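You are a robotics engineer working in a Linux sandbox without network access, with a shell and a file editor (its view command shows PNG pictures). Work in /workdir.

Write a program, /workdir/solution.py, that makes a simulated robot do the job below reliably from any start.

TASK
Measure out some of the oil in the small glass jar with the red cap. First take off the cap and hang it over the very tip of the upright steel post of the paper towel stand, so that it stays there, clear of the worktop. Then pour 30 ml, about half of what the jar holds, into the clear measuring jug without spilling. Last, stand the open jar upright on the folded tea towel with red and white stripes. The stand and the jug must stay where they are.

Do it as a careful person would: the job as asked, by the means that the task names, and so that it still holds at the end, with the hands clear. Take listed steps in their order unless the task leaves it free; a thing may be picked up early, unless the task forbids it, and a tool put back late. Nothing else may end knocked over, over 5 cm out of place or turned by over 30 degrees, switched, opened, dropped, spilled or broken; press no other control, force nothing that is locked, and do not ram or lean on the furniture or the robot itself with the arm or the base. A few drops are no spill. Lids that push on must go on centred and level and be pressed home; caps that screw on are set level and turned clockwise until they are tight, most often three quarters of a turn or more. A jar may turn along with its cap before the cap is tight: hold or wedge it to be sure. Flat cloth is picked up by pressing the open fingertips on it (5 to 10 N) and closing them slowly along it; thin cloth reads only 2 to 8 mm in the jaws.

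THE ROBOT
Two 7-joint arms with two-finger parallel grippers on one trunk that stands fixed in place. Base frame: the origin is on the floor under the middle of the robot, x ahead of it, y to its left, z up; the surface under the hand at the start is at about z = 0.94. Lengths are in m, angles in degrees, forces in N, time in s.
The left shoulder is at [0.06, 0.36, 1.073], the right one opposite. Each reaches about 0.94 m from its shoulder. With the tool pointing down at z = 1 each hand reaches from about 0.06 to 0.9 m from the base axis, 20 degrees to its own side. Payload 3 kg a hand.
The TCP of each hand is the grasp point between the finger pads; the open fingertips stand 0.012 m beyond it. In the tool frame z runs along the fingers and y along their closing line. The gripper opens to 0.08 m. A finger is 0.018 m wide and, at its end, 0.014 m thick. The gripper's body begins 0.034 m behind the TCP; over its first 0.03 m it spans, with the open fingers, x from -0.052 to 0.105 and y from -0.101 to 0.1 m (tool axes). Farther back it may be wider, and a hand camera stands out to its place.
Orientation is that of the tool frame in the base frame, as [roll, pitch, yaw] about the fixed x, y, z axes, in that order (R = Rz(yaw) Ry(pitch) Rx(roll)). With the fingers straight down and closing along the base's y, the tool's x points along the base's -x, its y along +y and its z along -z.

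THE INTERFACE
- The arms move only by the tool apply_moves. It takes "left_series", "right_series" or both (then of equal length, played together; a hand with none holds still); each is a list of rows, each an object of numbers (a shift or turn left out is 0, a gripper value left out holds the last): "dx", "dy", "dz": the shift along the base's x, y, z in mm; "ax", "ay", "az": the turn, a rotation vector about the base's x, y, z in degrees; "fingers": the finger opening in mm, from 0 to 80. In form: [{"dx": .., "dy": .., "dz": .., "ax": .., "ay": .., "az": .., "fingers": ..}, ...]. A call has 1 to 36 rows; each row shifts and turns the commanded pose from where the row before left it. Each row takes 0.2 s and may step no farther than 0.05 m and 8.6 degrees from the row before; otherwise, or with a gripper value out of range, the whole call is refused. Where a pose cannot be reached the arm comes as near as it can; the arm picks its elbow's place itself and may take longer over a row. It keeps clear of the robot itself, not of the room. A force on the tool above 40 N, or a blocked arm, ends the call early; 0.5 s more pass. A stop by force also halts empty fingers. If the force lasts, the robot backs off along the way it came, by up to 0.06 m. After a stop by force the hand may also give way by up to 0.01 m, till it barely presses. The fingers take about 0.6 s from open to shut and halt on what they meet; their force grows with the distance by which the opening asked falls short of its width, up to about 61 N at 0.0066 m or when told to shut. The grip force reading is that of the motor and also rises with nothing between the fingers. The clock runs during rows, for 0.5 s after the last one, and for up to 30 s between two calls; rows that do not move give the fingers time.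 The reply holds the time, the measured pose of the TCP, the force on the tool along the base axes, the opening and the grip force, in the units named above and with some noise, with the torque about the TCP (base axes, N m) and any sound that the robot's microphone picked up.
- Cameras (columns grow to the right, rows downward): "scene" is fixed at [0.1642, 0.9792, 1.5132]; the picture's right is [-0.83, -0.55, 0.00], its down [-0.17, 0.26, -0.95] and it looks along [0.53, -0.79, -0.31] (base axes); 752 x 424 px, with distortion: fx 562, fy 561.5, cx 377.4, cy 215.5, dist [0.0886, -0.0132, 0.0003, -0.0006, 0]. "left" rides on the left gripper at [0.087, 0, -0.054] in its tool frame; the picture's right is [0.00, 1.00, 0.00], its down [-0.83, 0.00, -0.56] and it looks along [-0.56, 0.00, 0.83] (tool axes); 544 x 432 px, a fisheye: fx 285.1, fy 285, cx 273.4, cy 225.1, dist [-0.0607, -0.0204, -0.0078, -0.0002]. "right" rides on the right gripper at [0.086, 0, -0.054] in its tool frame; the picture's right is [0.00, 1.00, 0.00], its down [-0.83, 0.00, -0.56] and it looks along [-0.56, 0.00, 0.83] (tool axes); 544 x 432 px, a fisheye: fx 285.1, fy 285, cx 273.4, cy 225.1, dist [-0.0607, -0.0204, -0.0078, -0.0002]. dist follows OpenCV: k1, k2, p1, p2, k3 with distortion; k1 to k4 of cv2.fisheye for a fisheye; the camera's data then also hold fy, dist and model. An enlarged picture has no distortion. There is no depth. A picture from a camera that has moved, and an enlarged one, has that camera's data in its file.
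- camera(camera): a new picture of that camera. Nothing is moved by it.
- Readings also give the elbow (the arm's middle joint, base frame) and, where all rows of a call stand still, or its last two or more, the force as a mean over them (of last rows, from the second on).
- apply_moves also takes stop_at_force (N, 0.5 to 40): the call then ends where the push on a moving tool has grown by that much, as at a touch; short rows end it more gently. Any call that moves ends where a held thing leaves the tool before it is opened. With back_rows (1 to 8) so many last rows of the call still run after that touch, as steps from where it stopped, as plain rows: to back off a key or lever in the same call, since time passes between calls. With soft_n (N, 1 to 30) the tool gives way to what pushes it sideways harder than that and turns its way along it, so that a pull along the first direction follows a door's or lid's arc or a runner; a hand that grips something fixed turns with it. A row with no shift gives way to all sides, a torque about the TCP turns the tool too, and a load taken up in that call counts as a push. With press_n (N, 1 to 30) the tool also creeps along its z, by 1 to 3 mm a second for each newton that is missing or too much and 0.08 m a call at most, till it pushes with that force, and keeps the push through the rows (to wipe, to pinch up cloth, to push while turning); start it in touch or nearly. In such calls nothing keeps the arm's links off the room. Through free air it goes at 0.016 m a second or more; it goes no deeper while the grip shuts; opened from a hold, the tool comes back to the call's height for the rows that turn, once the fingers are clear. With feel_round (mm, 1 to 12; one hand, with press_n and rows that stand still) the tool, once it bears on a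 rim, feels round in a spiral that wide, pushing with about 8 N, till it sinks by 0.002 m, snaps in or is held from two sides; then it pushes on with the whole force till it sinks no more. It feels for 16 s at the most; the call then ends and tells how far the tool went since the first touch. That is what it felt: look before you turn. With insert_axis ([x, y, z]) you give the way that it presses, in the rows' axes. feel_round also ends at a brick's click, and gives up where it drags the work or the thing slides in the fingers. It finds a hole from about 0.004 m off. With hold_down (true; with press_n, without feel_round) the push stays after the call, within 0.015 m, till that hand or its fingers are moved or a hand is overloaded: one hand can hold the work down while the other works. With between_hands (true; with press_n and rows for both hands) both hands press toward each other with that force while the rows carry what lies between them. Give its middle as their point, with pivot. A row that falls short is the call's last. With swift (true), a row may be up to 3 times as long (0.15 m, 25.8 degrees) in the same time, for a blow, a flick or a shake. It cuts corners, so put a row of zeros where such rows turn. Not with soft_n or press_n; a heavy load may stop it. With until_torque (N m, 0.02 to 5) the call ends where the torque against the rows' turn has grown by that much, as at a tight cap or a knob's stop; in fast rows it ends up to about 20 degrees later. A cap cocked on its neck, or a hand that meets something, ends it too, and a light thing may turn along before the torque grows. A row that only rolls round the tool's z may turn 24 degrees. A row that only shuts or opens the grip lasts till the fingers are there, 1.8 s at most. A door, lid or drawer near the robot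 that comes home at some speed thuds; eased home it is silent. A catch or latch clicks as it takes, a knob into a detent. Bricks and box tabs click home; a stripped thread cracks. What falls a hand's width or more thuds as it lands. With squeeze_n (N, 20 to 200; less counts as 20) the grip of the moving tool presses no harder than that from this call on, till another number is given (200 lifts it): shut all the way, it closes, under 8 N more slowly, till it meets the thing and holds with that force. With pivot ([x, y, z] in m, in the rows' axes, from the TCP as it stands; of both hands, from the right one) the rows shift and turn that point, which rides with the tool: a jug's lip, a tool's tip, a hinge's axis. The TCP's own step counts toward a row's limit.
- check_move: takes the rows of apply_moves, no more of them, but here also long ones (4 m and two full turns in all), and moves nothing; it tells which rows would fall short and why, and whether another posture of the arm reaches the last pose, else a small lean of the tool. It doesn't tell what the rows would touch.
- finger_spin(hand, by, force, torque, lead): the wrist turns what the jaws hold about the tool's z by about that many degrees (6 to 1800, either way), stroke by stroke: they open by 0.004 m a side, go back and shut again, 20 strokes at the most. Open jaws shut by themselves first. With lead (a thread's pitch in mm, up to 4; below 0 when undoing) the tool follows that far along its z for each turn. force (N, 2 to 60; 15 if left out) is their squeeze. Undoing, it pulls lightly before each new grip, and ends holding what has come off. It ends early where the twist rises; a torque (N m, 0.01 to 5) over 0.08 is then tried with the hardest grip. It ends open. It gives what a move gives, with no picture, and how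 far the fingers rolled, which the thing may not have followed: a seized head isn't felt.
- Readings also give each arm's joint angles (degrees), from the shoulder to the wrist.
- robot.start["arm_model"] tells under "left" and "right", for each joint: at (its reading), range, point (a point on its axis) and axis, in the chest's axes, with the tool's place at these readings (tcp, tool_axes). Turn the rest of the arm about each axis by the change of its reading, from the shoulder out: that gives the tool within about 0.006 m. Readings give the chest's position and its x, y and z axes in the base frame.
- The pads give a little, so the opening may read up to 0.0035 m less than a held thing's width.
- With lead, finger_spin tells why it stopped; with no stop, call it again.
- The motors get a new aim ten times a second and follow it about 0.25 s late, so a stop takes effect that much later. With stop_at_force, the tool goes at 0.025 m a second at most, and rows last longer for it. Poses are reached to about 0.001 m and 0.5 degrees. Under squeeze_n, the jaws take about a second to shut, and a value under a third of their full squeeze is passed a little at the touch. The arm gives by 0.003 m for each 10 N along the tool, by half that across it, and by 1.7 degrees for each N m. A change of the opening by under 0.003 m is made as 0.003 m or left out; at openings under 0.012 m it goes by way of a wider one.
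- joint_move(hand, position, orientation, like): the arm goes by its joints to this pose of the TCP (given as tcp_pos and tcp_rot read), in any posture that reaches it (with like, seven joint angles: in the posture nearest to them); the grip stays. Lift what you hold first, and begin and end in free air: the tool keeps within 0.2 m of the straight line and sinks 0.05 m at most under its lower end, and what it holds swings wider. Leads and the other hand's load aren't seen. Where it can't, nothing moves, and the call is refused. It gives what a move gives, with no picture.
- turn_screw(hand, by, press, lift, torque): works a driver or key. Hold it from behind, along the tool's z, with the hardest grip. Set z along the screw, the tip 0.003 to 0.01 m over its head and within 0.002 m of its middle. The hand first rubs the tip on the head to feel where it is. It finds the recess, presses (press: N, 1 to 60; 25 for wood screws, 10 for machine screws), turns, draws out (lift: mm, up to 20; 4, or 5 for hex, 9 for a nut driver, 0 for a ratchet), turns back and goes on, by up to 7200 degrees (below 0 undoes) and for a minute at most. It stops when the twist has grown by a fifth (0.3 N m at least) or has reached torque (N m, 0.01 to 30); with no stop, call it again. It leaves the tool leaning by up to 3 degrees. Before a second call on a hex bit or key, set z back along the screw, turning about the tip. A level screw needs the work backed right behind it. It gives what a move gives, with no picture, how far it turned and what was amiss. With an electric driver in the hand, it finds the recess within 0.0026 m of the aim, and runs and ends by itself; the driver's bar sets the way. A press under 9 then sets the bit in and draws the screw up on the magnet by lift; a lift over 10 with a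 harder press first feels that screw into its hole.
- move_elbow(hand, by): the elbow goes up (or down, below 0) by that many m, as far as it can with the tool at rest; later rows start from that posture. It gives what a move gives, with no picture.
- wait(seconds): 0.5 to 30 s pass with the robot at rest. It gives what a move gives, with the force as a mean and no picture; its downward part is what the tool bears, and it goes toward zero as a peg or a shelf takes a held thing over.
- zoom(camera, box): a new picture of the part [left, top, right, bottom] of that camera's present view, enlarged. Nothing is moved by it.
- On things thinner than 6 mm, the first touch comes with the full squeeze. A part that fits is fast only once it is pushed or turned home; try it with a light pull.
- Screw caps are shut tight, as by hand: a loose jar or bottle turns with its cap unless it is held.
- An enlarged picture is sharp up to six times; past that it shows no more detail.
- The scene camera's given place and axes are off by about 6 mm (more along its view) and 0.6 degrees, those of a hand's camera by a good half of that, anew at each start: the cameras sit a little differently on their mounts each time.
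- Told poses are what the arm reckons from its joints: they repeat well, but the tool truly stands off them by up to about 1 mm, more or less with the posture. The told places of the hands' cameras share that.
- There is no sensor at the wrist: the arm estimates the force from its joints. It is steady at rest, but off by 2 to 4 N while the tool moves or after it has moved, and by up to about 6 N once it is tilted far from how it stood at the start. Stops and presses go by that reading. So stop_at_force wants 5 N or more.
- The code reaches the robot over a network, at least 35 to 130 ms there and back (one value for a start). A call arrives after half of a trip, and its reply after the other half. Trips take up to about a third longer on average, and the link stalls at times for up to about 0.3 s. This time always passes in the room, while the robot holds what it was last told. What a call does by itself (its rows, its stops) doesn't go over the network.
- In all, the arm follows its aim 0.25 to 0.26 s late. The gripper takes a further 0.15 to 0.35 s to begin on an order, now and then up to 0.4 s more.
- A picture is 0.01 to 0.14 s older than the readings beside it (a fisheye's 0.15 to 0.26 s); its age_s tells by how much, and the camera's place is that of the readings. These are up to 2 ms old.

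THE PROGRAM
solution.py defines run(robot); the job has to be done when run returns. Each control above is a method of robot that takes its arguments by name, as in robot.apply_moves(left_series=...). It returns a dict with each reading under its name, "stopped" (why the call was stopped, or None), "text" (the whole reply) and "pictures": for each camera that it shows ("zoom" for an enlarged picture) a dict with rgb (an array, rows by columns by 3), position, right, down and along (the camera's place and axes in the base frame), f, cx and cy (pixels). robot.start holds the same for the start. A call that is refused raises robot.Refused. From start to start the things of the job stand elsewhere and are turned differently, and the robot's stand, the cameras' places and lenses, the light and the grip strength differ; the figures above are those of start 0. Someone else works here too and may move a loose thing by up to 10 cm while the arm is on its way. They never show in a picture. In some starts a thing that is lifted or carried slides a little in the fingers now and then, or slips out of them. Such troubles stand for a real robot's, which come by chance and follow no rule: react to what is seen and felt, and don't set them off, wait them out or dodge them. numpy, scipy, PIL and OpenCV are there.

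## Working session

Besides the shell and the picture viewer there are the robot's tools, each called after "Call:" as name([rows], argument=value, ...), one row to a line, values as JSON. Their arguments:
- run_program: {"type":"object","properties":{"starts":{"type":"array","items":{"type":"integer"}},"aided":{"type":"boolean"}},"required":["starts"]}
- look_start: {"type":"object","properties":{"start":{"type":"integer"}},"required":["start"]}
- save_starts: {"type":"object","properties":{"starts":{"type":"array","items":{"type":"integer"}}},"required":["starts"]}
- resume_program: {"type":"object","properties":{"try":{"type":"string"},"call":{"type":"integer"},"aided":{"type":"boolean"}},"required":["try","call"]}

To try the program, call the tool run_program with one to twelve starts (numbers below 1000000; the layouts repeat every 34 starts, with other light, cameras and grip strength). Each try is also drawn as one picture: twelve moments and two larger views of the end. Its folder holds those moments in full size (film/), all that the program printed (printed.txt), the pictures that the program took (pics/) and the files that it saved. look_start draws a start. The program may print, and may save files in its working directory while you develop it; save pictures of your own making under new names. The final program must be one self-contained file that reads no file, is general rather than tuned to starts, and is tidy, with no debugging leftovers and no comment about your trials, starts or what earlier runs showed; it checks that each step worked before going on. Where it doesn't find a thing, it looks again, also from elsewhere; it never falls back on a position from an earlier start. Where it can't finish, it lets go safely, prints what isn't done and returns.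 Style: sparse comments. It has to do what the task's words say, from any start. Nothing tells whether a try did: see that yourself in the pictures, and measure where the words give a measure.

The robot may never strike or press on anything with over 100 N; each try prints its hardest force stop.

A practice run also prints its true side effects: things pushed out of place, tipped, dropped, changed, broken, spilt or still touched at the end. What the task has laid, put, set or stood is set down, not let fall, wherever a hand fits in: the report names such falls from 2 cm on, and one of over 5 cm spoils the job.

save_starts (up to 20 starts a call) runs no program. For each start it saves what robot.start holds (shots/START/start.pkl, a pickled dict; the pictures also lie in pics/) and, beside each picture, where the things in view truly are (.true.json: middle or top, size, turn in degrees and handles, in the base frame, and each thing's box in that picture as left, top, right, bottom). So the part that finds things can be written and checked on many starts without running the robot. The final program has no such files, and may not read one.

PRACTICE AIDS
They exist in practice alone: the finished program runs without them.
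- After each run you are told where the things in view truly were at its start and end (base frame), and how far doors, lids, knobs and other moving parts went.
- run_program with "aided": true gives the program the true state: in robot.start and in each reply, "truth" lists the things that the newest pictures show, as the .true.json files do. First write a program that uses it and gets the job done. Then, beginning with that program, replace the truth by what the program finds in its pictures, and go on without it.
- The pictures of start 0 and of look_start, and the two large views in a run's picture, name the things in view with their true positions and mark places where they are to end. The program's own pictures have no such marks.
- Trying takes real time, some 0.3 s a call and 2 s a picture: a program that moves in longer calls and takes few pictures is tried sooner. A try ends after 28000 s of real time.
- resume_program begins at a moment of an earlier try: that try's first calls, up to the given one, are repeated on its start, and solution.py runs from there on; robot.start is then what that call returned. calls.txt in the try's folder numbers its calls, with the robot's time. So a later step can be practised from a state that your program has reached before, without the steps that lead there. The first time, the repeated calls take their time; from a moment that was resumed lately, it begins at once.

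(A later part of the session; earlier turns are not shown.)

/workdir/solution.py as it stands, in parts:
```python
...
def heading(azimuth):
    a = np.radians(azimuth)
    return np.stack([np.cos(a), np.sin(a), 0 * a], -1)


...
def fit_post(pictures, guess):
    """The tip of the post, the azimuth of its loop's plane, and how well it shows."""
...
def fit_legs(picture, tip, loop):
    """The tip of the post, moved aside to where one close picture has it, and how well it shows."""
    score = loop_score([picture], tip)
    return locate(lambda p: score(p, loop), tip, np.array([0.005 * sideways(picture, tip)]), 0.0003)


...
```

```bash
cd /workdir && cut -c1-230 runs/017_start106/dev.txt | awk '$1>=68 && $1<=150 || /^  /' | sed -n '18,150p'
```

```text
      fit_cap ([0.4, 0.0003, 1.3739] 0.9963) (0.2s)
      fit_cap ([0.4003, 0.0003, 1.3757] 0.9425) (0.0s)
68 attempt/hang/take_cap/approach/feel apply 148.1 right [0.4004, 0.0003, 1.3688] F [-3.3, 0.0, 1.8] w 0.0445 0.0695  
69 attempt/hang/take_cap/shut_on/grip apply 151.3 right [0.4007, 0.0004, 1.3689] F [-3.3, 0.9, 1.2] w 0.0445 0.0378  
70 attempt/hang/take_cap/shift/slide apply 154.5 right [0.4002, 0.0008, 1.4082] F [-2.1, 1.7, -1.1] w 0.0445 0.0378  
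71 attempt/hang/take_cap/back_off/shift/slide apply 156.1 right [0.4003, -0.0495, 1.4434] F [-2.6, 1.8, 1.5] w 0.0445 0.0378  
72 attempt/hang/hang_cap/reach joint 158.5 right [0.5441, -0.1313, 1.3359] F [-1.9, -0.8, 1.1] w 0.0445 0.0378  dq 1
73 attempt/hang/hang_cap/reach joint 160.2 right [0.6037, -0.1743, 1.2842] F [-2.0, -4.6, 0.8] w 0.0445 0.0378  dq 1
74 attempt/hang/hang_cap/see_post/see_post/slide apply 161.0 right [0.6039, -0.1743, 1.2841] F [-2.0, -4.5, 0.7] w 0.0445 0.0378  
76   PIC attempt/hang/hang_cap/see_post/see_post right {'left': [0.4, -0.0002, 1.265], 'right': [0.6038, -0.1743, 1.2729]} TRUE foot [0.4, 0.001, 1.2655] 1 171.0 cap [0.605, -0.174, 1.29] 1
77 attempt/hang/hang_cap/see_post/see_post/slide apply 163.4 right [0.6125, -0.2082, 1.2841] F [-1.4, -2.8, -1.3] w 0.0445 0.0378  
79   PIC attempt/hang/hang_cap/see_post/see_post right {'left': [0.4001, -0.0003, 1.265], 'right': [0.6124, -0.2082, 1.2728]} TRUE foot [0.4, 0.001, 1.2655] 1 171.0 cap [0.614, -0.208, 1.289] 1
80 attempt/hang/hang_cap/see_post/see_post/slide apply 165.8 right [0.6219, -0.2416, 1.2837] F [-1.2, -1.8, -1.2] w 0.0445 0.0378  
82   PIC attempt/hang/hang_cap/see_post/see_post right {'left': [0.4001, -0.0003, 1.265], 'right': [0.6222, -0.2423, 1.2725]} TRUE foot [0.4, 0.001, 1.2655] 1 171.0 cap [0.623, -0.242, 1.289] 1
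      fit_post ([0.6724, -0.1923, 1.2537] 107.8044 0.6765) (5.4s)
83 attempt/hang/hang_cap/reach joint 174.1 right [0.6071, -0.2788, 1.2523] F [0.7, -1.1, 0.5] w 0.0445 0.0378  dq 0
84 attempt/hang/hang_cap/reach joint 175.5 right [0.5692, -0.2811, 1.2493] F [-0.9, 0.8, 0.8] w 0.0445 0.0378  dq 0
85 attempt/hang/hang_cap/reach joint 177.3 right [0.6376, -0.2523, 1.2838] F [-1.9, -0.6, 0.9] w 0.0445 0.0378  dq 1
86 attempt/hang/hang_cap/see_post/see_post/slide apply 178.1 right [0.6375, -0.2524, 1.2838] F [-2.3, -0.5, 1.2] w 0.0445 0.0378  
88   PIC attempt/hang/hang_cap/see_post/see_post right {'left': [0.4001, -0.0002, 1.265], 'right': [0.6375, -0.2525, 1.2726]} TRUE foot [0.4, 0.001, 1.2655] 1 171.0 cap [0.638, -0.252, 1.289] 1
89 attempt/hang/hang_cap/see_post/see_post/slide apply 180.6 right [0.6727, -0.2523, 1.2833] F [-1.8, 0.9, 1.9] w 0.0445 0.0378  
91   PIC attempt/hang/hang_cap/see_post/see_post right {'left': [0.4001, -0.0002, 1.265], 'right': [0.6726, -0.2522, 1.2721]} TRUE foot [0.4, 0.001, 1.2655] 1 171.0 cap [0.673, -0.252, 1.289] 1
92 attempt/hang/hang_cap/see_post/see_post/slide apply 183.0 right [0.7077, -0.2522, 1.2833] F [-1.9, 0.4, 1.4] w 0.0445 0.0378  
94   PIC attempt/hang/hang_cap/see_post/see_post right {'left': [0.4001, -0.0002, 1.265], 'right': [0.7078, -0.252, 1.2724]} TRUE foot [0.4, 0.001, 1.2655] 1 171.0 cap [0.708, -0.251, 1.289] 1
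      fit_post ([0.6714, -0.1925, 1.2538] 106.0198 0.7274) (5.3s)
95   PIC attempt/hang/hang_cap/see_held_cap right {'left': [0.4001, -0.0002, 1.265], 'right': [0.7078, -0.252, 1.2724]} TRUE foot [0.4, 0.001, 1.2655] 1 171.0 cap [0.708, -0.251, 1.289] 1
      fit_cap ([0.7072, -0.2514, 1.2893] 0.9049) (0.1s)
      fit_held_cap ([0.7072, -0.2519, 1.2891] 0.9049) (0.1s)
96 attempt/hang/hang_cap/shift/slide apply_moves RAISED the cap slipped out of the fingers 193.9 [0.4003, -0.0003, 1.3069] [0.6804, -0.2073, 1.2813]
97 attempt/draw_back/draw_back/grip apply 195.9 right [0.6804, -0.2073, 1.2813] F [-2.8, -0.2, 1.8] w 0.0445 0.08  
98 attempt/draw_back/draw_back/back_off/shift/slide apply 197.4 right [0.6803, -0.2491, 1.31] F [-1.9, 0.4, -0.4] w 0.0445 0.08  
99 attempt/draw_back/draw_back/park/reach joint 199.0 right [0.5528, -0.3302, 1.3649] F [-1.0, -0.2, 3.0] w 0.0445 0.08  dq 0
100 attempt/draw_back/draw_back/park/reach joint 200.7 right [0.4193, -0.3899, 1.3732] F [-0.1, -1.9, -0.6] w 0.0445 0.08  dq 0
101 attempt/hang/take_cap/show_jar/slide apply 201.5 left [0.4003, -0.0003, 1.3069] F [-2.1, -0.2, -4.3] w 0.0445 0.08  
102 attempt/hang/take_cap/reach joint 203.4 right [0.4564, -0.1879, 1.4262] F [-1.2, -0.8, 0.7] w 0.0445 0.08  dq 1
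103 attempt/hang/take_cap/reach joint 205.1 right [0.4, -0.0004, 1.4291] F [0.3, -0.8, 0.2] w 0.0445 0.08  dq 6
105   PIC attempt/hang/take_cap/see_cap right {'left': [0.4, -0.0003, 1.2647]} TRUE foot [0.4, 0.001, 1.2645] 1 171.0 cap [0.654, -0.287, 0.958] 0
      fit_cap ([0.4016, 0.0004, 1.3708] 0.4703) (0.2s)
106 attempt/hang/fetch_cap/draw_back/draw_back/grip apply 207.9 right [0.4002, -0.0003, 1.4301] F [-1.4, -0.7, -0.6] w 0.0445 0.08  
107 attempt/hang/fetch_cap/draw_back/draw_back/back_off/shift/slide apply 209.4 right [0.3996, -0.0006, 1.459] F [-0.4, -1.9, -0.9] w 0.0445 0.08  
108 attempt/hang/fetch_cap/draw_back/draw_back/park/reach joint 211.6 right [0.4588, -0.1623, 1.4734] F [-1.1, -0.5, 0.3] w 0.0445 0.08  dq 2
109 attempt/hang/fetch_cap/draw_back/draw_back/park/reach joint 213.8 right [0.4199, -0.3898, 1.3732] F [0.0, -1.6, 0.9] w 0.0445 0.08  dq 0
110 attempt/hang/fetch_cap/park/reach joint 216.0 left [0.4203, 0.3908, 1.3723] F [-2.0, -0.2, -3.7] w 0.0445 0.08  dq 1
111 attempt/hang/fetch_cap/search/look_over/reach joint 218.2 right [0.5934, -0.2285, 1.3259] F [-0.3, -1.3, -2.5] w 0.0445 0.08  dq 1
113   PIC attempt/hang/fetch_cap/search/look_over right {'left': [0.4191, 0.3908, 1.3309]} TRUE foot [0.419, 0.392, 1.3315] 1 171.0 cap [0.654, -0.287, 0.958] 0
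      find_cap (([0.655, -0.288, 0.949] [0.0, 0.0, 1.0]) 0.9998) (0.6s)
114 attempt/hang/fetch_cap/take_fallen/reach joint 221.9 right [0.5891, -0.2986, 1.1823] F [1.1, 0.3, 1.4] w 0.0445 0.08  dq 5
115 attempt/hang/fetch_cap/take_fallen/reach joint 223.2 right [0.6552, -0.2877, 1.0375] F [-0.9, -1.7, -0.6] w 0.0445 0.08  dq 0
116 attempt/hang/fetch_cap/take_fallen/approach/slide apply 224.4 right [0.6547, -0.2877, 0.9965] F [1.3, 0.3, -0.4] w 0.0445 0.08  
117 attempt/hang/fetch_cap/take_fallen/approach/feel apply 227.3 right [0.6545, -0.2874, 0.9605] F [-1.2, -3.0, -0.4] w 0.0445 0.08 stopped in row 11 (right hand): the force on the tool passed its limit at 40 N (the readings are f
118 attempt/hang/fetch_cap/take_fallen/approach/back_off/shift/slide apply 228.5 right [0.6546, -0.2872, 1.0005] F [-0.8, 0.1, -1.5] w 0.0445 0.08  
119 attempt/draw_back/draw_back/grip apply 229.9 right [0.6547, -0.2872, 1.0003] F [-0.8, 0.1, -1.6] w 0.0445 0.08  
120 attempt/draw_back/draw_back/back_off/shift/slide apply 231.3 right [0.6543, -0.2871, 1.0513] F [-0.8, -1.6, -0.8] w 0.0445 0.08  
121 attempt/draw_back/draw_back/park/reach joint 233.7 right [0.5664, -0.3452, 1.2457] F [-1.1, -2.4, -0.1] w 0.0445 0.08  dq 2
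122 attempt/draw_back/draw_back/park/reach joint 235.2 right [0.4203, -0.3897, 1.3719] F [-0.6, -1.7, 0.7] w 0.0445 0.08  dq 1
123 attempt/hang/take_cap/show_jar/reach joint 237.2 left [0.4001, 0.0499, 1.3075] F [-1.0, 0.5, -5.8] w 0.0445 0.08  dq 0
124 attempt/hang/take_cap/show_jar/slide apply 238.7 left [0.4001, -0.0002, 1.3074] F [-2.5, 0.6, -4.4] w 0.0445 0.08  
125 attempt/hang/take_cap/reach joint 241.3 right [0.4192, -0.1887, 1.417] F [0.5, -1.5, -0.3] w 0.0445 0.08  dq 0
126 attempt/hang/take_cap/reach joint 243.2 right [0.3995, -0.0006, 1.43] F [-0.9, -0.9, 0.4] w 0.0445 0.08  dq 1
128   PIC attempt/hang/take_cap/see_cap right {'left': [0.3999, 0.0001, 1.2651]} TRUE foot [0.4, 0.001, 1.2655] 1 171.0 cap [0.654, -0.287, 0.958] 0
      fit_cap ([0.4011, 0.0008, 1.3714] 0.4726) (0.2s)
129 attempt/hang/fetch_cap/draw_back/draw_back/grip apply 246.0 right [0.3995, -0.0006, 1.4301] F [-1.1, -0.8, -0.3] w 0.0445 0.08  
130 attempt/hang/fetch_cap/draw_back/draw_back/back_off/shift/slide apply 247.2 right [0.4, 0.0003, 1.4591] F [-0.9, -0.1, -0.1] w 0.0445 0.08  
131 attempt/hang/fetch_cap/draw_back/draw_back/park/reach joint 249.5 right [0.4479, -0.144, 1.4708] F [-1.2, 0.5, 0.9] w 0.0445 0.08  dq 0
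132 attempt/hang/fetch_cap/draw_back/draw_back/park/reach joint 251.6 right [0.4196, -0.3904, 1.3726] F [-1.8, -1.0, 2.0] w 0.0445 0.08  dq 0
133 attempt/hang/fetch_cap/park/reach joint 253.9 left [0.4643, 0.1826, 1.3641] F [-2.9, -1.9, -5.7] w 0.0445 0.08  dq 1
134 attempt/hang/fetch_cap/park/reach joint 255.3 left [0.4198, 0.3899, 1.3732] F [-1.9, -0.6, -5.9] w 0.0445 0.08  dq 1
135 attempt/hang/fetch_cap/search/look_over/reach joint 257.3 right [0.565, -0.299, 1.3261] F [-1.5, -1.9, 0.0] w 0.0445 0.08  dq 1
137   PIC attempt/hang/fetch_cap/search/look_over right {'left': [0.4197, 0.3898, 1.3307]} TRUE foot [0.42, 0.391, 1.3305] 1 171.0 cap [0.654, -0.287, 0.958] 0
      find_cap (([0.6556, -0.2882, 0.949] [0.0, 0.0, 1.0]) 1.0) (0.6s)
138 attempt/hang/fetch_cap/take_fallen/reach joint 260.7 right [0.6017, -0.2948, 1.1968] F [-1.1, 1.6, -0.9] w 0.0445 0.08  dq 4
139 attempt/hang/fetch_cap/take_fallen/reach joint 262.0 right [0.6559, -0.2882, 1.0373] F [-1.5, -1.2, 0.2] w 0.0445 0.08  dq 1
140 attempt/hang/fetch_cap/take_fallen/approach/slide apply 263.2 right [0.6554, -0.2885, 0.9971] F [-0.5, -1.0, 1.2] w 0.0445 0.08  
141 attempt/hang/fetch_cap/take_fallen/approach/feel apply 265.8 right [0.6556, -0.2888, 0.9601] F [-2.8, -1.5, 6.5] w 0.0445 0.08  
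142 attempt/hang/fetch_cap/take_fallen/grip apply 269.8 right [0.6553, -0.2881, 0.9604] F [-3.0, -2.5, 14.0] w 0.0445 0.0376  
143 attempt/hang/fetch_cap/take_fallen/shift/slide apply 273.0 right [0.6554, -0.2884, 1.0363] F [0.3, -0.6, -1.7] w 0.0445 0.0376  
144 attempt/hang/fetch_cap/park/reach joint 274.7 right [0.5685, -0.3463, 1.2398] F [0.1, -0.5, -1.9] w 0.0445 0.0374  dq 2
145 attempt/hang/fetch_cap/park/reach joint 276.2 right [0.4199, -0.3907, 1.3728] F [-1.7, -1.4, 0.8] w 0.0445 0.0374  dq 0
146 attempt/hang/rest_cap/show_jar/reach joint 279.1 left [0.4003, 0.05, 1.3068] F [-2.6, -0.4, -5.1] w 0.0441 0.0374  dq 1
147 attempt/hang/rest_cap/show_jar/slide apply 280.5 left [0.4004, -0.0002, 1.307] F [-1.1, 0.9, -5.9] w 0.0441 0.0374  
148 attempt/hang/rest_cap/show_jar/slide apply 282.9 left [0.4004, 0.0001, 1.307] F [-1.1, 0.9, -5.8] w 0.0441 0.0374  
149 attempt/lay_cap_down/set_down/carry_over/reach joint 286.6 right [0.5178, -0.1161, 1.0303] F [0.4, -1.8, 0.7] w 0.0441 0.0374  dq 2
150 attempt/lay_cap_down/set_down/touch_down/slide apply 287.8 right [0.518, -0.1162, 0.9905] F [-0.5, -0.2, 0.0] w 0.0441 0.0374  
      fit_ring ([0.3996, 0.0004, 1.2654] 0.6875) (0.1s)
      fit_level (0.0498 0.2921999990940094) (0.0s)
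      find_jug ([0.5577, 0.1107, 1.085] 0.4033) (0.6s)
      fit_ring ([0.4003, 0.0007, 1.2645] 0.6571) (0.0s)
      fit_level (0.0341 0.2728999853134155) (0.0s)
      find_jug ([0.5582, 0.1125, 1.085] 0.3511) (0.6s)
      fit_ring ([0.3995, 0.0004, 1.2649] 0.6544) (0.1s)
      fit_level (0.0283 0.2953000068664551) (0.0s)
      fit_ring ([0.3998, 0.0004, 1.266] 0.7471) (0.0s)
      fit_ring ([0.3998, -0.0005, 1.2635] 0.7481) (0.0s)
      find_towel (([0.8992, 0.118, 0.954] yaw80) 0.4867999851703644) (0.2s)
      fit_label (145.6483 [0.8906, 0.1305, 0.955] 0.5716999769210815) (0.0s)
```

```bash
cd /workdir && for s in 104 114 103; do echo == $s; grep -A1 "hang_cap" runs/017_start$s/dev.txt | grep -v "^--" | cut -c1-250 | sed 's/attempt.hang.hang_cap.//; s/{.left.: [^]]*], //; s/TRUE foot [^c]*cap/TRUE cap/' | tail -42; done
```

```text
== 104
65 reach joint 151.0 right [0.5688, -0.1249, 1.3366] F [0.7, 0.9, -1.9] w 0.0448 0.0384  dq 0
66 reach joint 152.8 right [0.6485, -0.154, 1.2834] F [2.1, 0.5, 0.8] w 0.0448 0.0384  dq 0
67 see_post/see_post/slide apply 153.6 right [0.6484, -0.1542, 1.2835] F [1.7, 0.6, 1.3] w 0.0448 0.0384  
69   PIC see_post/see_post right 'right': [0.6479, -0.1543, 1.2725]} TRUE cap [0.647, -0.155, 1.289] 0
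70 see_post/see_post/slide apply 156.2 right [0.6578, -0.1872, 1.284] F [0.9, 0.3, -1.6] w 0.0448 0.0384  
72   PIC see_post/see_post right 'right': [0.6579, -0.1881, 1.2728]} TRUE cap [0.657, -0.188, 1.289] 0
73 see_post/see_post/slide apply 158.7 right [0.6683, -0.2211, 1.2835] F [-1.3, 2.5, -2.7] w 0.0448 0.0384  
75   PIC see_post/see_post right 'right': [0.6678, -0.2212, 1.2727]} TRUE cap [0.667, -0.221, 1.289] 0
      fit_post ([0.7222, -0.1682, 1.2544] 82.1689 0.7464) (5.3s)
76 reach joint 168.2 right [0.6514, -0.2375, 1.412] F [3.1, 1.5, -3.7] w 0.0448 0.0381  dq 1
77 reach joint 169.8 right [0.6741, -0.2186, 1.284] F [3.0, 2.8, 0.3] w 0.0448 0.0381  dq 5
78 see_post/see_post/slide apply 170.6 right [0.674, -0.2184, 1.284] F [2.8, 2.8, 0.5] w 0.0448 0.0381  
80   PIC see_post/see_post right 'right': [0.6739, -0.2189, 1.273]} TRUE cap [0.674, -0.219, 1.289] 0
81 see_post/see_post/slide apply 173.1 right [0.7071, -0.2267, 1.2839] F [1.9, 3.6, -1.2] w 0.0448 0.0381  
83   PIC see_post/see_post right 'right': [0.7074, -0.227, 1.2732]} TRUE cap [0.707, -0.227, 1.29] 0
84 see_post/see_post/slide apply 175.6 right [0.742, -0.2349, 1.284] F [2.3, 2.7, -2.6] w 0.0448 0.0381  
86   PIC see_post/see_post right 'right': [0.7416, -0.2354, 1.2732]} TRUE cap [0.741, -0.236, 1.289] 0
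      fit_post ([0.7238, -0.1686, 1.2538] 75.8379 0.6427) (5.5s)
87   PIC see_held_cap right 'right': [0.7416, -0.2354, 1.2732]} TRUE cap [0.741, -0.236, 1.289] 0
      fit_cap ([0.7429, -0.2354, 1.2908] 0.8257) (0.1s)
88 shift/slide apply 184.0 right [0.7238, -0.1679, 1.2794] F [4.0, -0.8, -2.2] w 0.0448 0.0381  
90   PIC balance_cap/see_legs right 'right': [0.7236, -0.1688, 1.2678]} TRUE cap [0.724, -0.169, 1.285] 0
      fit_legs ([0.7226, -0.1683, 1.2538] 0.6443) (0.0s)
91 balance_cap/shift/slide apply 186.2 right [0.7233, -0.1672, 1.2797] F [3.1, -0.1, -1.1] w 0.0448 0.0381  
92 balance_cap/feel apply 190.5 right [0.7233, -0.167, 1.2504] F [2.9, 1.8, 0.3] w 0.0448 0.0381 stopped in row 18 (right hand): the force on the tool changed by as much as was asked; the commanded pose now lies on the row's lin
94   PIC balance_cap/see_legs right 'right': [0.7231, -0.1678, 1.2387]} TRUE cap [0.723, -0.168, 1.256] 0
      fit_legs ([0.7227, -0.1683, 1.2538] 0.7046) (0.0s)
95 let_go/grip apply 193.8 right [0.7229, -0.1671, 1.2504] F [2.7, 1.7, -0.9] w 0.0448 0.0602  
96 back_off/shift/slide apply 195.6 right [0.7086, -0.2231, 1.2899] F [2.5, 2.4, -4.2] w 0.0448 0.0602  
98   PIC cap_hangs right {'left': [0.4003, -0.0002, 1.2645]} TRUE cap [0.725, -0.168, 1.245] 60
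99 grip apply 198.7 right [0.7088, -0.2228, 1.2912] F [2.2, 2.3, -4.6] w 0.0448 0.08  
100 attempt/pour/pour/measure_oil/measure_oil/show_jar/slide apply 199.5 left [0.3997, -0.0015, 1.3078] F [-3.1, 0.9, 0.9] w 0.0448 0.08  
== 114
61 reach joint 136.9 right [0.5759, -0.1397, 1.3361] F [-0.4, -0.1, -0.5] w 0.044 0.0381  dq 1
62 reach joint 138.6 right [0.663, -0.1842, 1.2838] F [0.4, -1.3, -1.3] w 0.044 0.0381  dq 0
63 see_post/see_post/slide apply 139.4 right [0.663, -0.1844, 1.2838] F [0.4, -1.4, -1.4] w 0.044 0.0381  
65   PIC see_post/see_post right 'right': [0.6626, -0.1845, 1.2735]} TRUE cap [0.663, -0.184, 1.29] 0
66 see_post/see_post/slide apply 141.6 right [0.6708, -0.2182, 1.2836] F [0.8, -0.3, -0.9] w 0.044 0.0381  
68   PIC see_post/see_post right 'right': [0.6704, -0.2183, 1.2733]} TRUE cap [0.671, -0.218, 1.29] 0
69 see_post/see_post/slide apply 143.9 right [0.679, -0.2521, 1.2837] F [0.7, 1.7, -0.7] w 0.044 0.0381  
71   PIC see_post/see_post right 'right': [0.6782, -0.2526, 1.2737]} TRUE cap [0.679, -0.252, 1.29] 0
      fit_post ([0.7331, -0.2028, 1.2539] 128.2554 0.8213) (5.0s)
72 reach joint 152.0 right [0.6061, -0.1816, 1.2905] F [1.3, -0.6, -0.5] w 0.044 0.0381  dq 1
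73 reach joint 153.4 right [0.6516, -0.1564, 1.2792] F [-0.4, 0.1, 0.7] w 0.044 0.0381  dq 2
74 reach joint 154.9 right [0.7013, -0.1414, 1.2837] F [-0.3, 0.0, 0.1] w 0.044 0.0381  dq 3
75 see_post/see_post/slide apply 155.6 right [0.7011, -0.1416, 1.2838] F [-0.5, 0.1, 0.1] w 0.044 0.0381  
77   PIC see_post/see_post right 'right': [0.7007, -0.1414, 1.2734]} TRUE cap [0.701, -0.142, 1.29] 0
78 see_post/see_post/slide apply 157.9 right [0.6819, -0.1715, 1.2837] F [0.8, 1.0, 0.4] w 0.044 0.0381  
80   PIC see_post/see_post right 'right': [0.6816, -0.1712, 1.2734]} TRUE cap [0.682, -0.171, 1.29] 0
81 see_post/see_post/slide apply 160.1 right [0.664, -0.2012, 1.2837] F [0.9, 0.0, 1.0] w 0.044 0.0381  
83   PIC see_post/see_post right 'right': [0.6636, -0.2007, 1.2732]} TRUE cap [0.664, -0.201, 1.29] 0
      fit_post ([0.7324, -0.2028, 1.2534] 128.3045 0.808) (5.3s)
84   PIC see_held_cap right 'right': [0.6636, -0.2007, 1.2732]} TRUE cap [0.664, -0.201, 1.29] 0
      fit_cap ([0.663, -0.2022, 1.2908] 0.8943) (0.0s)
85 shift/slide apply 168.2 right [0.7314, -0.2027, 1.278] F [0.0, 0.7, -0.6] w 0.044 0.0381  
87   PIC balance_cap/see_legs right 'right': [0.7316, -0.2028, 1.2673]} TRUE cap [0.732, -0.203, 1.284] 0
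      fit_legs ([0.7331, -0.2016, 1.2534] 0.658) (0.1s)
88 balance_cap/shift/slide apply 170.1 right [0.7337, -0.2011, 1.2785] F [0.2, -0.2, -0.7] w 0.044 0.0381  
89 balance_cap/feel apply 174.3 right [0.7336, -0.2011, 1.2494] F [0.4, -1.1, 1.4] w 0.044 0.0381 stopped in row 18 (right hand): the force on the tool changed by as much as was asked; the commanded pose now lies on the row's li
91   PIC balance_cap/see_legs right 'right': [0.734, -0.2013, 1.2388]} TRUE cap [0.734, -0.201, 1.256] 0
      fit_legs ([0.733, -0.2018, 1.2534] 0.6329) (0.0s)
92 balance_cap/shift/slide apply 176.2 right [0.7326, -0.2017, 1.2558] F [0.5, -0.2, 0.0] w 0.044 0.0381  
93 balance_cap/feel apply 177.9 right [0.7324, -0.2014, 1.2492] F [1.0, -0.7, 1.2] w 0.044 0.0381 stopped in row 6 (right hand): the force on the tool changed by as much as was asked; the commanded pose now lies on the row's lin
95   PIC balance_cap/see_legs right 'right': [0.7327, -0.2016, 1.2386]} TRUE cap [0.733, -0.202, 1.256] 0
      fit_legs ([0.7331, -0.2017, 1.2534] 0.633) (0.0s)
96 let_go/grip apply 180.6 right [0.7324, -0.2014, 1.2493] F [0.9, -0.6, 0.5] w 0.044 0.0601  
97 back_off/shift/slide apply 182.3 right [0.6842, -0.171, 1.2893] F [0.7, 0.1, -0.4] w 0.044 0.0601  
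99   PIC cap_hangs right {'left': [0.4001, 0.0006, 1.2639]} TRUE cap [0.732, -0.201, 1.255] 6
100 grip apply 185.0 right [0.6844, -0.1711, 1.2892] F [0.6, 0.2, -0.4] w 0.044 0.0799  
101 attempt/pour/pour/measure_oil/measure_oil/show_jar/slide apply 185.7 left [0.4011, -0.0001, 1.3055] F [-0.6, -2.0, -1.2] w 0.044 0.0799  
== 103
56 reach joint 131.4 right [0.5342, -0.1004, 1.3861] F [-1.0, -0.5, -1.1] w 0.0451 0.0382  dq 0
57 reach joint 132.9 right [0.6192, -0.062, 1.2841] F [-0.4, 0.9, -0.2] w 0.0451 0.0382  dq 1
58 see_post/see_post/slide apply 133.7 right [0.6195, -0.0615, 1.2842] F [-0.7, 0.4, -0.3] w 0.0451 0.0382  
60   PIC see_post/see_post right 'right': [0.619, -0.0619, 1.2735]} TRUE cap [0.619, -0.061, 1.29] 1
61 see_post/see_post/slide apply 136.1 right [0.6431, -0.088, 1.2836] F [1.3, 0.9, -0.6] w 0.0451 0.0382  
63   PIC see_post/see_post right 'right': [0.6424, -0.0886, 1.2732]} TRUE cap [0.643, -0.088, 1.29] 1
64 see_post/see_post/slide apply 138.4 right [0.6656, -0.1141, 1.2838] F [1.9, 1.2, 0.8] w 0.0451 0.0382  
66   PIC see_post/see_post right 'right': [0.665, -0.1145, 1.273]} TRUE cap [0.665, -0.114, 1.289] 1
      fit_post ([0.6891, -0.0499, 1.2541] 21.0224 0.7991) (5.2s)
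67   PIC see_held_cap right 'right': [0.665, -0.1145, 1.273]} TRUE cap [0.665, -0.114, 1.289] 1
      fit_cap ([0.6655, -0.1146, 1.2905] 0.878) (0.0s)
68 shift/slide apply 146.7 right [0.6898, -0.0492, 1.2803] F [0.8, -0.5, 0.0] w 0.0451 0.0382  
70   PIC balance_cap/see_legs right 'right': [0.6896, -0.0499, 1.2686]} TRUE cap [0.69, -0.049, 1.286] 1
      fit_legs ([0.6887, -0.0494, 1.2541] 0.7563) (0.0s)
71 balance_cap/shift/slide apply 148.7 right [0.6891, -0.049, 1.2798] F [0.4, -0.9, -0.1] w 0.0451 0.0382  
72 balance_cap/feel apply 153.0 right [0.6894, -0.0492, 1.2499] F [3.1, -1.0, 1.4] w 0.0451 0.0382 stopped in row 18 (right hand): the force on the tool changed by as much as was asked; the commanded pose now lies on the row's l
74   PIC balance_cap/see_legs right 'right': [0.689, -0.0494, 1.2384]} TRUE cap [0.689, -0.049, 1.256] 1
      fit_legs ([0.6888, -0.0495, 1.2541] 0.6785) (0.0s)
75 let_go/grip apply 156.0 right [0.6894, -0.049, 1.2499] F [3.0, -0.8, 1.1] w 0.0451 0.0602  
76 back_off/shift/slide apply 157.8 right [0.6456, -0.087, 1.2901] F [1.0, -1.1, 0.0] w 0.0451 0.0602  
78   PIC cap_hangs right {'left': [0.3997, 0.0001, 1.265]} TRUE cap [0.689, -0.049, 1.255] 6
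79 grip apply 160.8 right [0.6458, -0.0869, 1.2898] F [1.0, -1.0, 0.0] w 0.0451 0.0799  
80 attempt/pour/pour/measure_oil/measure_oil/show_jar/slide apply 161.6 left [0.3989, -0.0027, 1.3073] F [1.8, -2.6, -0.4] w 0.0451 0.0799  
```

```bash
cd /workdir && cut -c1-220 runs/017_start105/dev.txt | awk '/RAISED/{f=1} f' | sed -n '1,95p' | sed 's/attempt.hang.//'
```

```text
76 hang_cap/reach joint_move RAISED the cap slipped out of the fingers 162.6 [0.4003, -0.0007, 1.3079] [0.7409, -0.0422, 1.2845]
DRAW BACK the cap slipped out of the fingers
77 attempt/draw_back/draw_back/grip apply 164.5 right [0.7409, -0.0422, 1.2845] F [-1.3, -0.4, 0.7] w 0.0444 0.0801  
78 attempt/draw_back/draw_back/back_off/shift/slide apply 165.9 right [0.6994, -0.0468, 1.3134] F [-0.5, 0.9, 0.2] w 0.0444 0.0801  
79 attempt/draw_back/draw_back/park/reach joint 167.6 right [0.5996, -0.2844, 1.3774] F [-0.5, 0.1, -0.1] w 0.0444 0.0801  dq 0
80 attempt/draw_back/draw_back/park/reach joint 170.2 right [0.4202, -0.3887, 1.3732] F [-0.3, -1.1, 0.4] w 0.0444 0.0801  dq 0
81 take_cap/show_jar/slide apply 170.9 left [0.4004, -0.0006, 1.3079] F [-0.9, -1.9, -1.7] w 0.0444 0.0801  
82 take_cap/reach joint 173.4 right [0.4524, -0.1858, 1.4328] F [-0.8, 0.5, -0.3] w 0.0444 0.0801  dq 1
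83 take_cap/reach joint 175.1 right [0.3994, 0.0001, 1.4309] F [-1.4, -0.4, 0.1] w 0.0444 0.0801  dq 2
85   PIC take_cap/see_cap right {'left': [0.3997, 0.0004, 1.2656]} TRUE foot [0.4, -0.001, 1.2655] 0 -165.0 cap [0.688, -0.001, 0.958] 180
      fit_cap ([0.4027, 0.0002, 1.3687] 0.4499) (0.2s)
DRAW BACK None
86 fetch_cap/draw_back/draw_back/grip apply 177.7 right [0.3995, -0.0003, 1.4307] F [-1.4, -0.6, -0.2] w 0.0444 0.0801  
87 fetch_cap/draw_back/draw_back/back_off/shift/slide apply 178.8 right [0.4, -0.0002, 1.46] F [-0.6, -0.2, 1.3] w 0.0444 0.0801  
88 fetch_cap/draw_back/draw_back/park/reach joint 181.1 right [0.4608, -0.171, 1.4691] F [-0.4, 0.0, -0.2] w 0.0444 0.0801  dq 2
89 fetch_cap/draw_back/draw_back/park/reach joint 183.2 right [0.4202, -0.3901, 1.3729] F [-0.6, 0.9, 0.7] w 0.0444 0.0801  dq 0
90 fetch_cap/park/reach joint 184.6 left [0.4639, 0.1824, 1.3646] F [-1.0, -2.9, -1.2] w 0.0444 0.0801  dq 1
91 fetch_cap/park/reach joint 186.7 left [0.4211, 0.3893, 1.373] F [-0.5, -2.4, -2.7] w 0.0444 0.0801  dq 1
92 fetch_cap/search/look_over/reach joint 188.7 right [0.5404, -0.1349, 1.35] F [-1.1, 0.6, -0.1] w 0.0444 0.0801  dq 1
94   PIC fetch_cap/search/look_over right {'left': [0.4203, 0.3902, 1.3306]} TRUE foot [0.421, 0.39, 1.3305] 1 -165.0 cap [0.688, -0.001, 0.958] 180
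      find_cap (([0.6867, -0.0021, 0.949] [0.0, 0.0, 1.0]) 0.9996) (0.6s)
95 fetch_cap/take_fallen/reach joint 192.2 right [0.6355, -0.0632, 1.2142] F [-0.5, -0.6, 0.9] w 0.0444 0.0801  dq 0
96 fetch_cap/take_fallen/reach joint 193.6 right [0.6868, -0.0021, 1.0374] F [-0.1, 0.4, 1.7] w 0.0444 0.0801  dq 1
97 fetch_cap/take_fallen/approach/slide apply 194.8 right [0.686, -0.0025, 0.9971] F [-0.8, -0.1, 0.1] w 0.0444 0.0801  
98 fetch_cap/take_fallen/approach/feel apply 197.5 right [0.6863, -0.0024, 0.9572] F [-0.2, 0.5, 1.4] w 0.0444 0.0801  
99 fetch_cap/take_fallen/grip apply 201.5 right [0.6864, -0.0024, 0.957] F [-0.3, 0.7, 1.4] w 0.0444 0.0374  
100 fetch_cap/take_fallen/shift/slide apply 204.4 right [0.6862, -0.0028, 1.0374] F [-1.2, 0.9, 0.1] w 0.0444 0.0374  
101 fetch_cap/park/reach joint 207.1 right [0.6102, -0.2163, 1.282] F [-0.7, -0.8, 0.9] w 0.0444 0.0372  dq 2
102 fetch_cap/park/reach joint 209.1 right [0.4197, -0.3897, 1.3728] F [-0.6, -0.8, -0.1] w 0.0444 0.0372  dq 1
103 rest_cap/show_jar/reach joint 211.7 left [0.401, 0.0492, 1.3072] F [0.3, -2.4, 0.4] w 0.0444 0.0372  dq 1
104 rest_cap/show_jar/slide apply 213.1 left [0.4009, -0.001, 1.3069] F [1.0, -2.1, -1.7] w 0.0444 0.0372  
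105 rest_cap/carry_over/reach joint 215.5 right [0.4522, -0.1701, 1.4592] F [-0.8, -0.7, -1.2] w 0.0444 0.0372  dq 2
106 rest_cap/carry_over/reach joint 218.2 right [0.4004, 0.0003, 1.4543] F [-0.8, 0.0, 0.6] w 0.0444 0.0372  dq 2
108   PIC rest_cap/sight_jar right {'left': [0.4001, 0.0003, 1.2648], 'right': [0.4005, -0.0009, 1.437]} TRUE foot [0.401, -0.001, 1.2655] 0 -165.0 cap [0.401, 0.0, 1.452] 179
      fit_ring ([0.4005, -0.0005, 1.2633] 0.9134) (0.0s)
109   PIC rest_cap/see_held_cap right {'left': [0.4001, 0.0002, 1.2633], 'right': [0.4005, -0.0009, 1.437]} TRUE foot [0.401, 0.0, 1.2655] 0 -165.0 cap [0.401, 0.0, 1.452] 179
      fit_cap ([0.3994, -0.0019, 1.4524] 0.7134) (0.0s)
      fit_held_cap ([0.4032, -0.0001, 1.4501] 0.7134) (0.1s)
110 rest_cap/touch_down/slide apply 220.6 right [0.3969, -0.0007, 1.4185] F [-0.6, 0.3, 0.0] w 0.0444 0.0372  
111 rest_cap/touch_down/feel apply 225.1 right [0.3973, -0.0014, 1.3872] F [0.5, 0.4, 2.4] w 0.0444 0.0372 stopped in row 19 (right hand): the force on the tool changed by as much as was asked; the commanded
112 rest_cap apply 242.2 right [0.3981, -0.0059, 1.3849] F [2.4, 1.4, 9.5] w 0.0444 0.0372  
113 rest_cap/slide apply 242.9 right [0.3967, -0.0027, 1.386] F [1.8, -2.9, 7.1] w 0.0444 0.0372  
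114 rest_cap/let_go/grip apply 244.7 right [0.3956, -0.0017, 1.3838] F [-0.1, -0.2, 1.3] w 0.0444 0.0704  
115 rest_cap/back_off/shift/slide apply 246.2 right [0.396, -0.0016, 1.4439] F [-0.9, 0.6, 0.3] w 0.0444 0.0704  
116 take_cap/show_jar/slide apply 246.9 left [0.4008, -0.0015, 1.3093] F [1.0, -2.4, -0.8] w 0.0444 0.0704  
117 take_cap/reach/slide apply 247.7 right [0.4, -0.0005, 1.4417] F [-1.0, -0.2, 0.6] w 0.0444 0.0704  
119   PIC take_cap/see_cap right {'left': [0.4003, -0.0007, 1.2655]} TRUE foot [0.401, -0.001, 1.2675] 0 -165.0 cap [0.398, -0.003, 1.388] 180
      fit_cap ([0.3975, -0.0032, 1.3873] 0.7414) (0.2s)
120 take_cap/reach joint 251.1 right [0.343, -0.0409, 1.5247] F [0.9, 0.1, 0.2] w 0.0444 0.0704  dq 3
121 take_cap/reach joint 253.1 right [0.3592, -0.0325, 1.4688] F [2.0, -2.6, 0.0] w 0.0444 0.0704  dq 23
122 take_cap/reach joint 254.7 right [0.3968, -0.0734, 1.3805] F [3.2, -1.8, -0.1] w 0.0444 0.0704  dq 0
124   PIC take_cap/see_cap right {'left': [0.4, -0.001, 1.2657]} TRUE foot [0.401, -0.002, 1.2675] 0 -165.0 cap [0.397, -0.003, 1.388] 180
      fit_cap ([0.396, -0.0032, 1.3898] 0.6758) (0.1s)
125 take_cap/approach/slide apply 257.0 right [0.3955, -0.0438, 1.3831] F [2.7, -2.5, -0.2] w 0.0444 0.0704  
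126 take_cap/approach/feel apply 259.7 right [0.3962, -0.0042, 1.3829] F [2.9, -3.1, 0.1] w 0.0444 0.0704  
127 take_cap/shut_on/grip apply 262.9 right [0.3959, -0.0042, 1.3829] F [2.0, -2.3, 0.9] w 0.0444 0.0376  
128 take_cap/shift/slide apply 266.0 right [0.3959, -0.0038, 1.4226] F [2.6, -2.1, -0.8] w 0.0444 0.0376  
129 take_cap/back_off/shift/slide apply 267.6 right [0.3954, -0.0634, 1.4229] F [0.9, -1.2, 0.5] w 0.0444 0.0376  
131   PIC see_held_cap right {'left': [0.4, -0.001, 1.2657], 'right': [0.3956, -0.0623, 1.4117]} TRUE foot [0.401, -0.002, 1.2675] 0 -165.0 cap [0.396, -0.063, 1.428] 180
      fit_cap ([0.3947, -0.0626, 1.43] 0.6904) (0.0s)
      fit_held_cap ([0.3946, -0.0634, 1.4286] 0.6904) (0.1s)
132 rest_cap/show_jar/slide apply 269.5 left [0.4005, -0.0017, 1.3095] F [-1.2, -4.3, -1.7] w 0.0444 0.0376  
133 rest_cap/carry_over/reach joint 271.4 right [0.3857, -0.042, 1.4784] F [0.9, -1.7, 0.3] w 0.0444 0.0376  dq 2
134 rest_cap/carry_over/reach joint 272.9 right [0.3699, -0.0252, 1.5378] F [1.9, -1.0, 0.1] w 0.0444 0.0376  dq 0
135 rest_cap/carry_over/reach joint 274.6 right [0.3861, -0.0098, 1.5143] F [0.9, -1.5, 0.1] w 0.0444 0.0376  dq 1
136 rest_cap/carry_over/reach joint 276.3 right [0.3966, -0.0018, 1.483] F [2.3, -1.7, 0.9] w 0.0444 0.0376  dq 1
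137 rest_cap/carry_over/reach joint 278.0 right [0.3993, -0.0008, 1.4446] F [1.7, -0.4, -0.1] w 0.0444 0.0376  dq 0
139   PIC rest_cap/sight_jar right {'left': [0.4, -0.001, 1.2657], 'right': [0.3994, -0.0009, 1.4389]} TRUE foot [0.401, -0.002, 1.2675] 0 -165.0 cap [0.399, 0.0, 1.457] 1
      fit_ring ([0.4003, -0.0011, 1.2664] 0.3653) (0.0s)
140   PIC rest_cap/sight_jar right {'left': [0.4, -0.001, 1.2657], 'right': [0.3994, -0.0009, 1.4389]} TRUE foot [0.401, -0.002, 1.2675] 0 -165.0 cap [0.399, 0.0, 1.457] 1
      fit_ring ([0.4002, -0.0011, 1.2666] 0.3317) (0.0s)
141   PIC rest_cap/see_held_cap right {'left': [0.4, -0.001, 1.2657], 'right': [0.3994, -0.0009, 1.4389]} TRUE foot [0.401, -0.002, 1.2675] 0 -165.0 cap [0.399, 0.0, 1.457] 1
      fit_cap ([0.3989, -0.0002, 1.4572] 0.9177) (0.1s)
      fit_held_cap ([0.399, -0.0005, 1.4575] 0.9177) (0.1s)
142 rest_cap/touch_down/slide apply 280.9 right [0.3996, -0.0012, 1.4046] F [0.8, -1.3, 1.0] w 0.0444 0.0376  
143 rest_cap/touch_down/feel apply 285.1 right [0.3998, -0.0014, 1.3748] F [2.7, -1.2, 0.9] w 0.0444 0.0376 stopped in row 19 (right hand): the force on the tool changed by as much as was asked; the commande
144 rest_cap apply 290.1 right [0.4006, -0.0032, 1.3615] F [1.5, -1.3, 0.7] w 0.0444 0.0376 stopped in row 2 (right hand): it sank and bears again, or is held from two sides; the commanded pose is now the me
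145 rest_cap/let_go/grip apply 291.9 right [0.4006, -0.0032, 1.3611] F [1.1, -1.2, -0.8] w 0.0444 0.0695  
146 rest_cap/back_off/shift/slide apply 293.4 right [0.3734, -0.0568, 1.3602] F [2.2, 0.3, -1.3] w 0.0444 0.0695  
147 take_cap/show_jar/slide apply 294.2 left [0.4002, -0.0002, 1.3078] F [0.4, -1.4, -1.9] w 0.0444 0.0695  
148 take_cap/reach joint 296.2 right [0.3245, -0.0501, 1.3933] F [2.5, -0.8, -0.5] w 0.0444 0.0695  dq 0
149 take_cap/reach joint 297.6 right [0.2742, -0.0572, 1.3959] F [1.6, -1.8, -0.4] w 0.0444 0.0695  dq 1
150 take_cap/reach joint 299.3 right [0.2541, 0.0033, 1.4422] F [1.9, -1.1, 0.1] w 0.0444 0.0695  dq 0
151 take_cap/reach joint 300.9 right [0.2601, 0.0287, 1.4699] F [1.2, -2.4, -0.5] w 0.0444 0.0695  dq 2
152 take_cap/reach joint 302.5 right [0.2967, 0.0188, 1.4953] F [0.2, -0.1, -0.2] w 0.0444 0.0695  dq 2
153 take_cap/reach joint 304.5 right [0.3454, 0.0158, 1.4607] F [-0.3, -0.3, 0.0] w 0.0444 0.0695  dq 7
154 take_cap/reach joint 306.4 right [0.3994, 0.0008, 1.4289] F [-0.5, 0.0, 0.7] w 0.0444 0.0695  dq 11
156   PIC take_cap/see_cap right {'left': [0.3996, 0.0004, 1.264]} TRUE foot [0.4, -0.001, 1.2655] 0 -165.0 cap [0.4, -0.001, 1.375] 0
      fit_cap ([0.4002, -0.0027, 1.3741] 0.9849) (0.2s)
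157 take_cap/reach joint 309.4 right [0.3253, -0.039, 1.4651] F [-1.5, 0.0, -0.4] w 0.0444 0.0695  dq 2
158 take_cap/reach joint 311.2 right [0.3505, -0.0248, 1.4351] F [0.2, -0.6, 0.9] w 0.0444 0.0695  dq 1
159 take_cap/reach joint 313.0 right [0.4, -0.0602, 1.4078] F [0.2, 0.2, -0.9] w 0.0444 0.0695  dq 1
161   PIC take_cap/see_cap right {'left': [0.3996, 0.0004, 1.264]} TRUE foot [0.4, -0.001, 1.2655] 0 -165.0 cap [0.4, -0.001, 1.375] 0
      fit_cap ([0.3993, -0.0027, 1.3755] 0.9571) (0.0s)
162 take_cap/approach/slide apply 315.3 right [0.399, -0.0354, 1.3912] F [2.6, -1.4, -0.5] w 0.0444 0.0695  
```

```bash
cd /workdir && cat > t14.py <<'E'
import sys, glob, pickle, numpy as np
import solution as S
def load(d):
    L=[]
    with open(d+"/log.pkl","rb") as f:
        while True:
            try: L.append(pickle.load(f))
            except EOFError: break
    return L
def wrap(a): return (a+90)%180-90
for d in sorted(glob.glob("runs/01[67]_*"))[int(sys.argv[1])::2]:
    L=[e for e in load(d) if "hang_cap" in e["tag"]]
    P=[e for e in L if "see_post" in e["tag"]]
    H=[e for e in L if "see_held_cap" in e["tag"]]
    G=[e for e in L if "see_legs" in e["tag"]]
    if not G: continue
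    T=G[0]["T"]["paper towel stand"]; c=np.array(T["centre"]); yaw=T["yaw"]
    hand=G[0]["hand"]
    n=S.heading(yaw+90)
    def shift_of(e):
        p,R=e["pose"][hand]; return (e["pic"]["position"]-p)@R
    dl=shift_of(G[0])-shift_of(P[-1])
    def fixed(e):
        return dict(e["pic"],position=e["pic"]["position"]+e["pose"][hand][1]@(shift_of(G[0])-shift_of(e)))
    guess=P[-1]["know"]["tip"]
    out=[d[5:], "n%d"%len(P), "dl %.1f"%(dl[1]*1000)]
    k=G[0]["know"]; out.append("| was yaw %+.1f"%wrap(k["loop"]-yaw))
    def legs(tip,loop):
        t,f=S.fit_legs(G[-1]["pic"],tip,loop); return "lat %+.1f"%((t-c)@n*1000)
    out.append(legs(k["tip"],k["loop"]))
    for name,pics in (("cal",[fixed(e) for e in P[-3:]]),("all",[fixed(e) for e in P[-6:]])):
        if name=="all" and len(P)<6: continue
        tip,loop,fit=S.fit_post(pics,guess)
        out.append("| %s yaw %+.1f fit %.2f raw %+.1f %s"%(name,wrap(loop-yaw),fit,(tip-c)@n*1000,legs(tip,loop)))
    print(*out,flush=True)
E
export OMP_NUM_THREADS=1; python3 t14.py 0 > /tmp/a.txt & python3 t14.py 1 > /tmp/b.txt; wait; sort /tmp/a.txt /tmp/b.txt
```

```text
017_start103 n3 dl 0.4 | was yaw -1.0 lat -0.7 | cal yaw -1.2 fit 0.80 raw -1.0 lat -0.8
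017_start104 n6 dl 1.2 | was yaw -6.2 lat -1.7 | cal yaw -6.0 fit 0.64 raw -1.6 lat -1.8 | all yaw +0.1 fit 0.76 raw -0.3 lat -0.2
017_start105 n6 dl 0.4 | was yaw +0.9 lat +0.7 | cal yaw +0.5 fit 0.83 raw +1.0 lat +1.2 | all yaw +0.2 fit 0.63 raw +0.3 lat +0.5
017_start107 n6 dl 0.5 | was yaw +0.2 lat -1.0 | cal yaw -0.0 fit 0.82 raw -0.4 lat -0.6 | all yaw +0.3 fit 0.81 raw -0.6 lat -0.8
017_start109 n6 dl 1.3 | was yaw +0.1 lat +1.0 | cal yaw +0.3 fit 0.76 raw +0.8 lat +0.9 | all yaw +0.3 fit 0.75 raw +0.9 lat +0.9
017_start110 n6 dl -0.7 | was yaw +0.4 lat -0.9 | cal yaw +0.7 fit 0.71 raw -0.6 lat -0.5 | all yaw +0.6 fit 0.65 raw -0.3 lat -0.1
017_start111 n6 dl 0.6 | was yaw -1.4 lat -0.4 | cal yaw -0.3 fit 0.78 raw -0.3 lat -0.2 | all yaw -0.3 fit 0.77 raw -0.2 lat -0.1
017_start112 n3 dl 0.8 | was yaw +0.7 lat +1.5 | cal yaw +0.7 fit 0.72 raw +1.8 lat +1.3
017_start114 n6 dl 1.9 | was yaw -0.7 lat +0.3 | cal yaw -0.7 fit 0.79 raw +0.4 lat +0.2 | all yaw -0.5 fit 0.80 raw +0.5 lat +0.1
```

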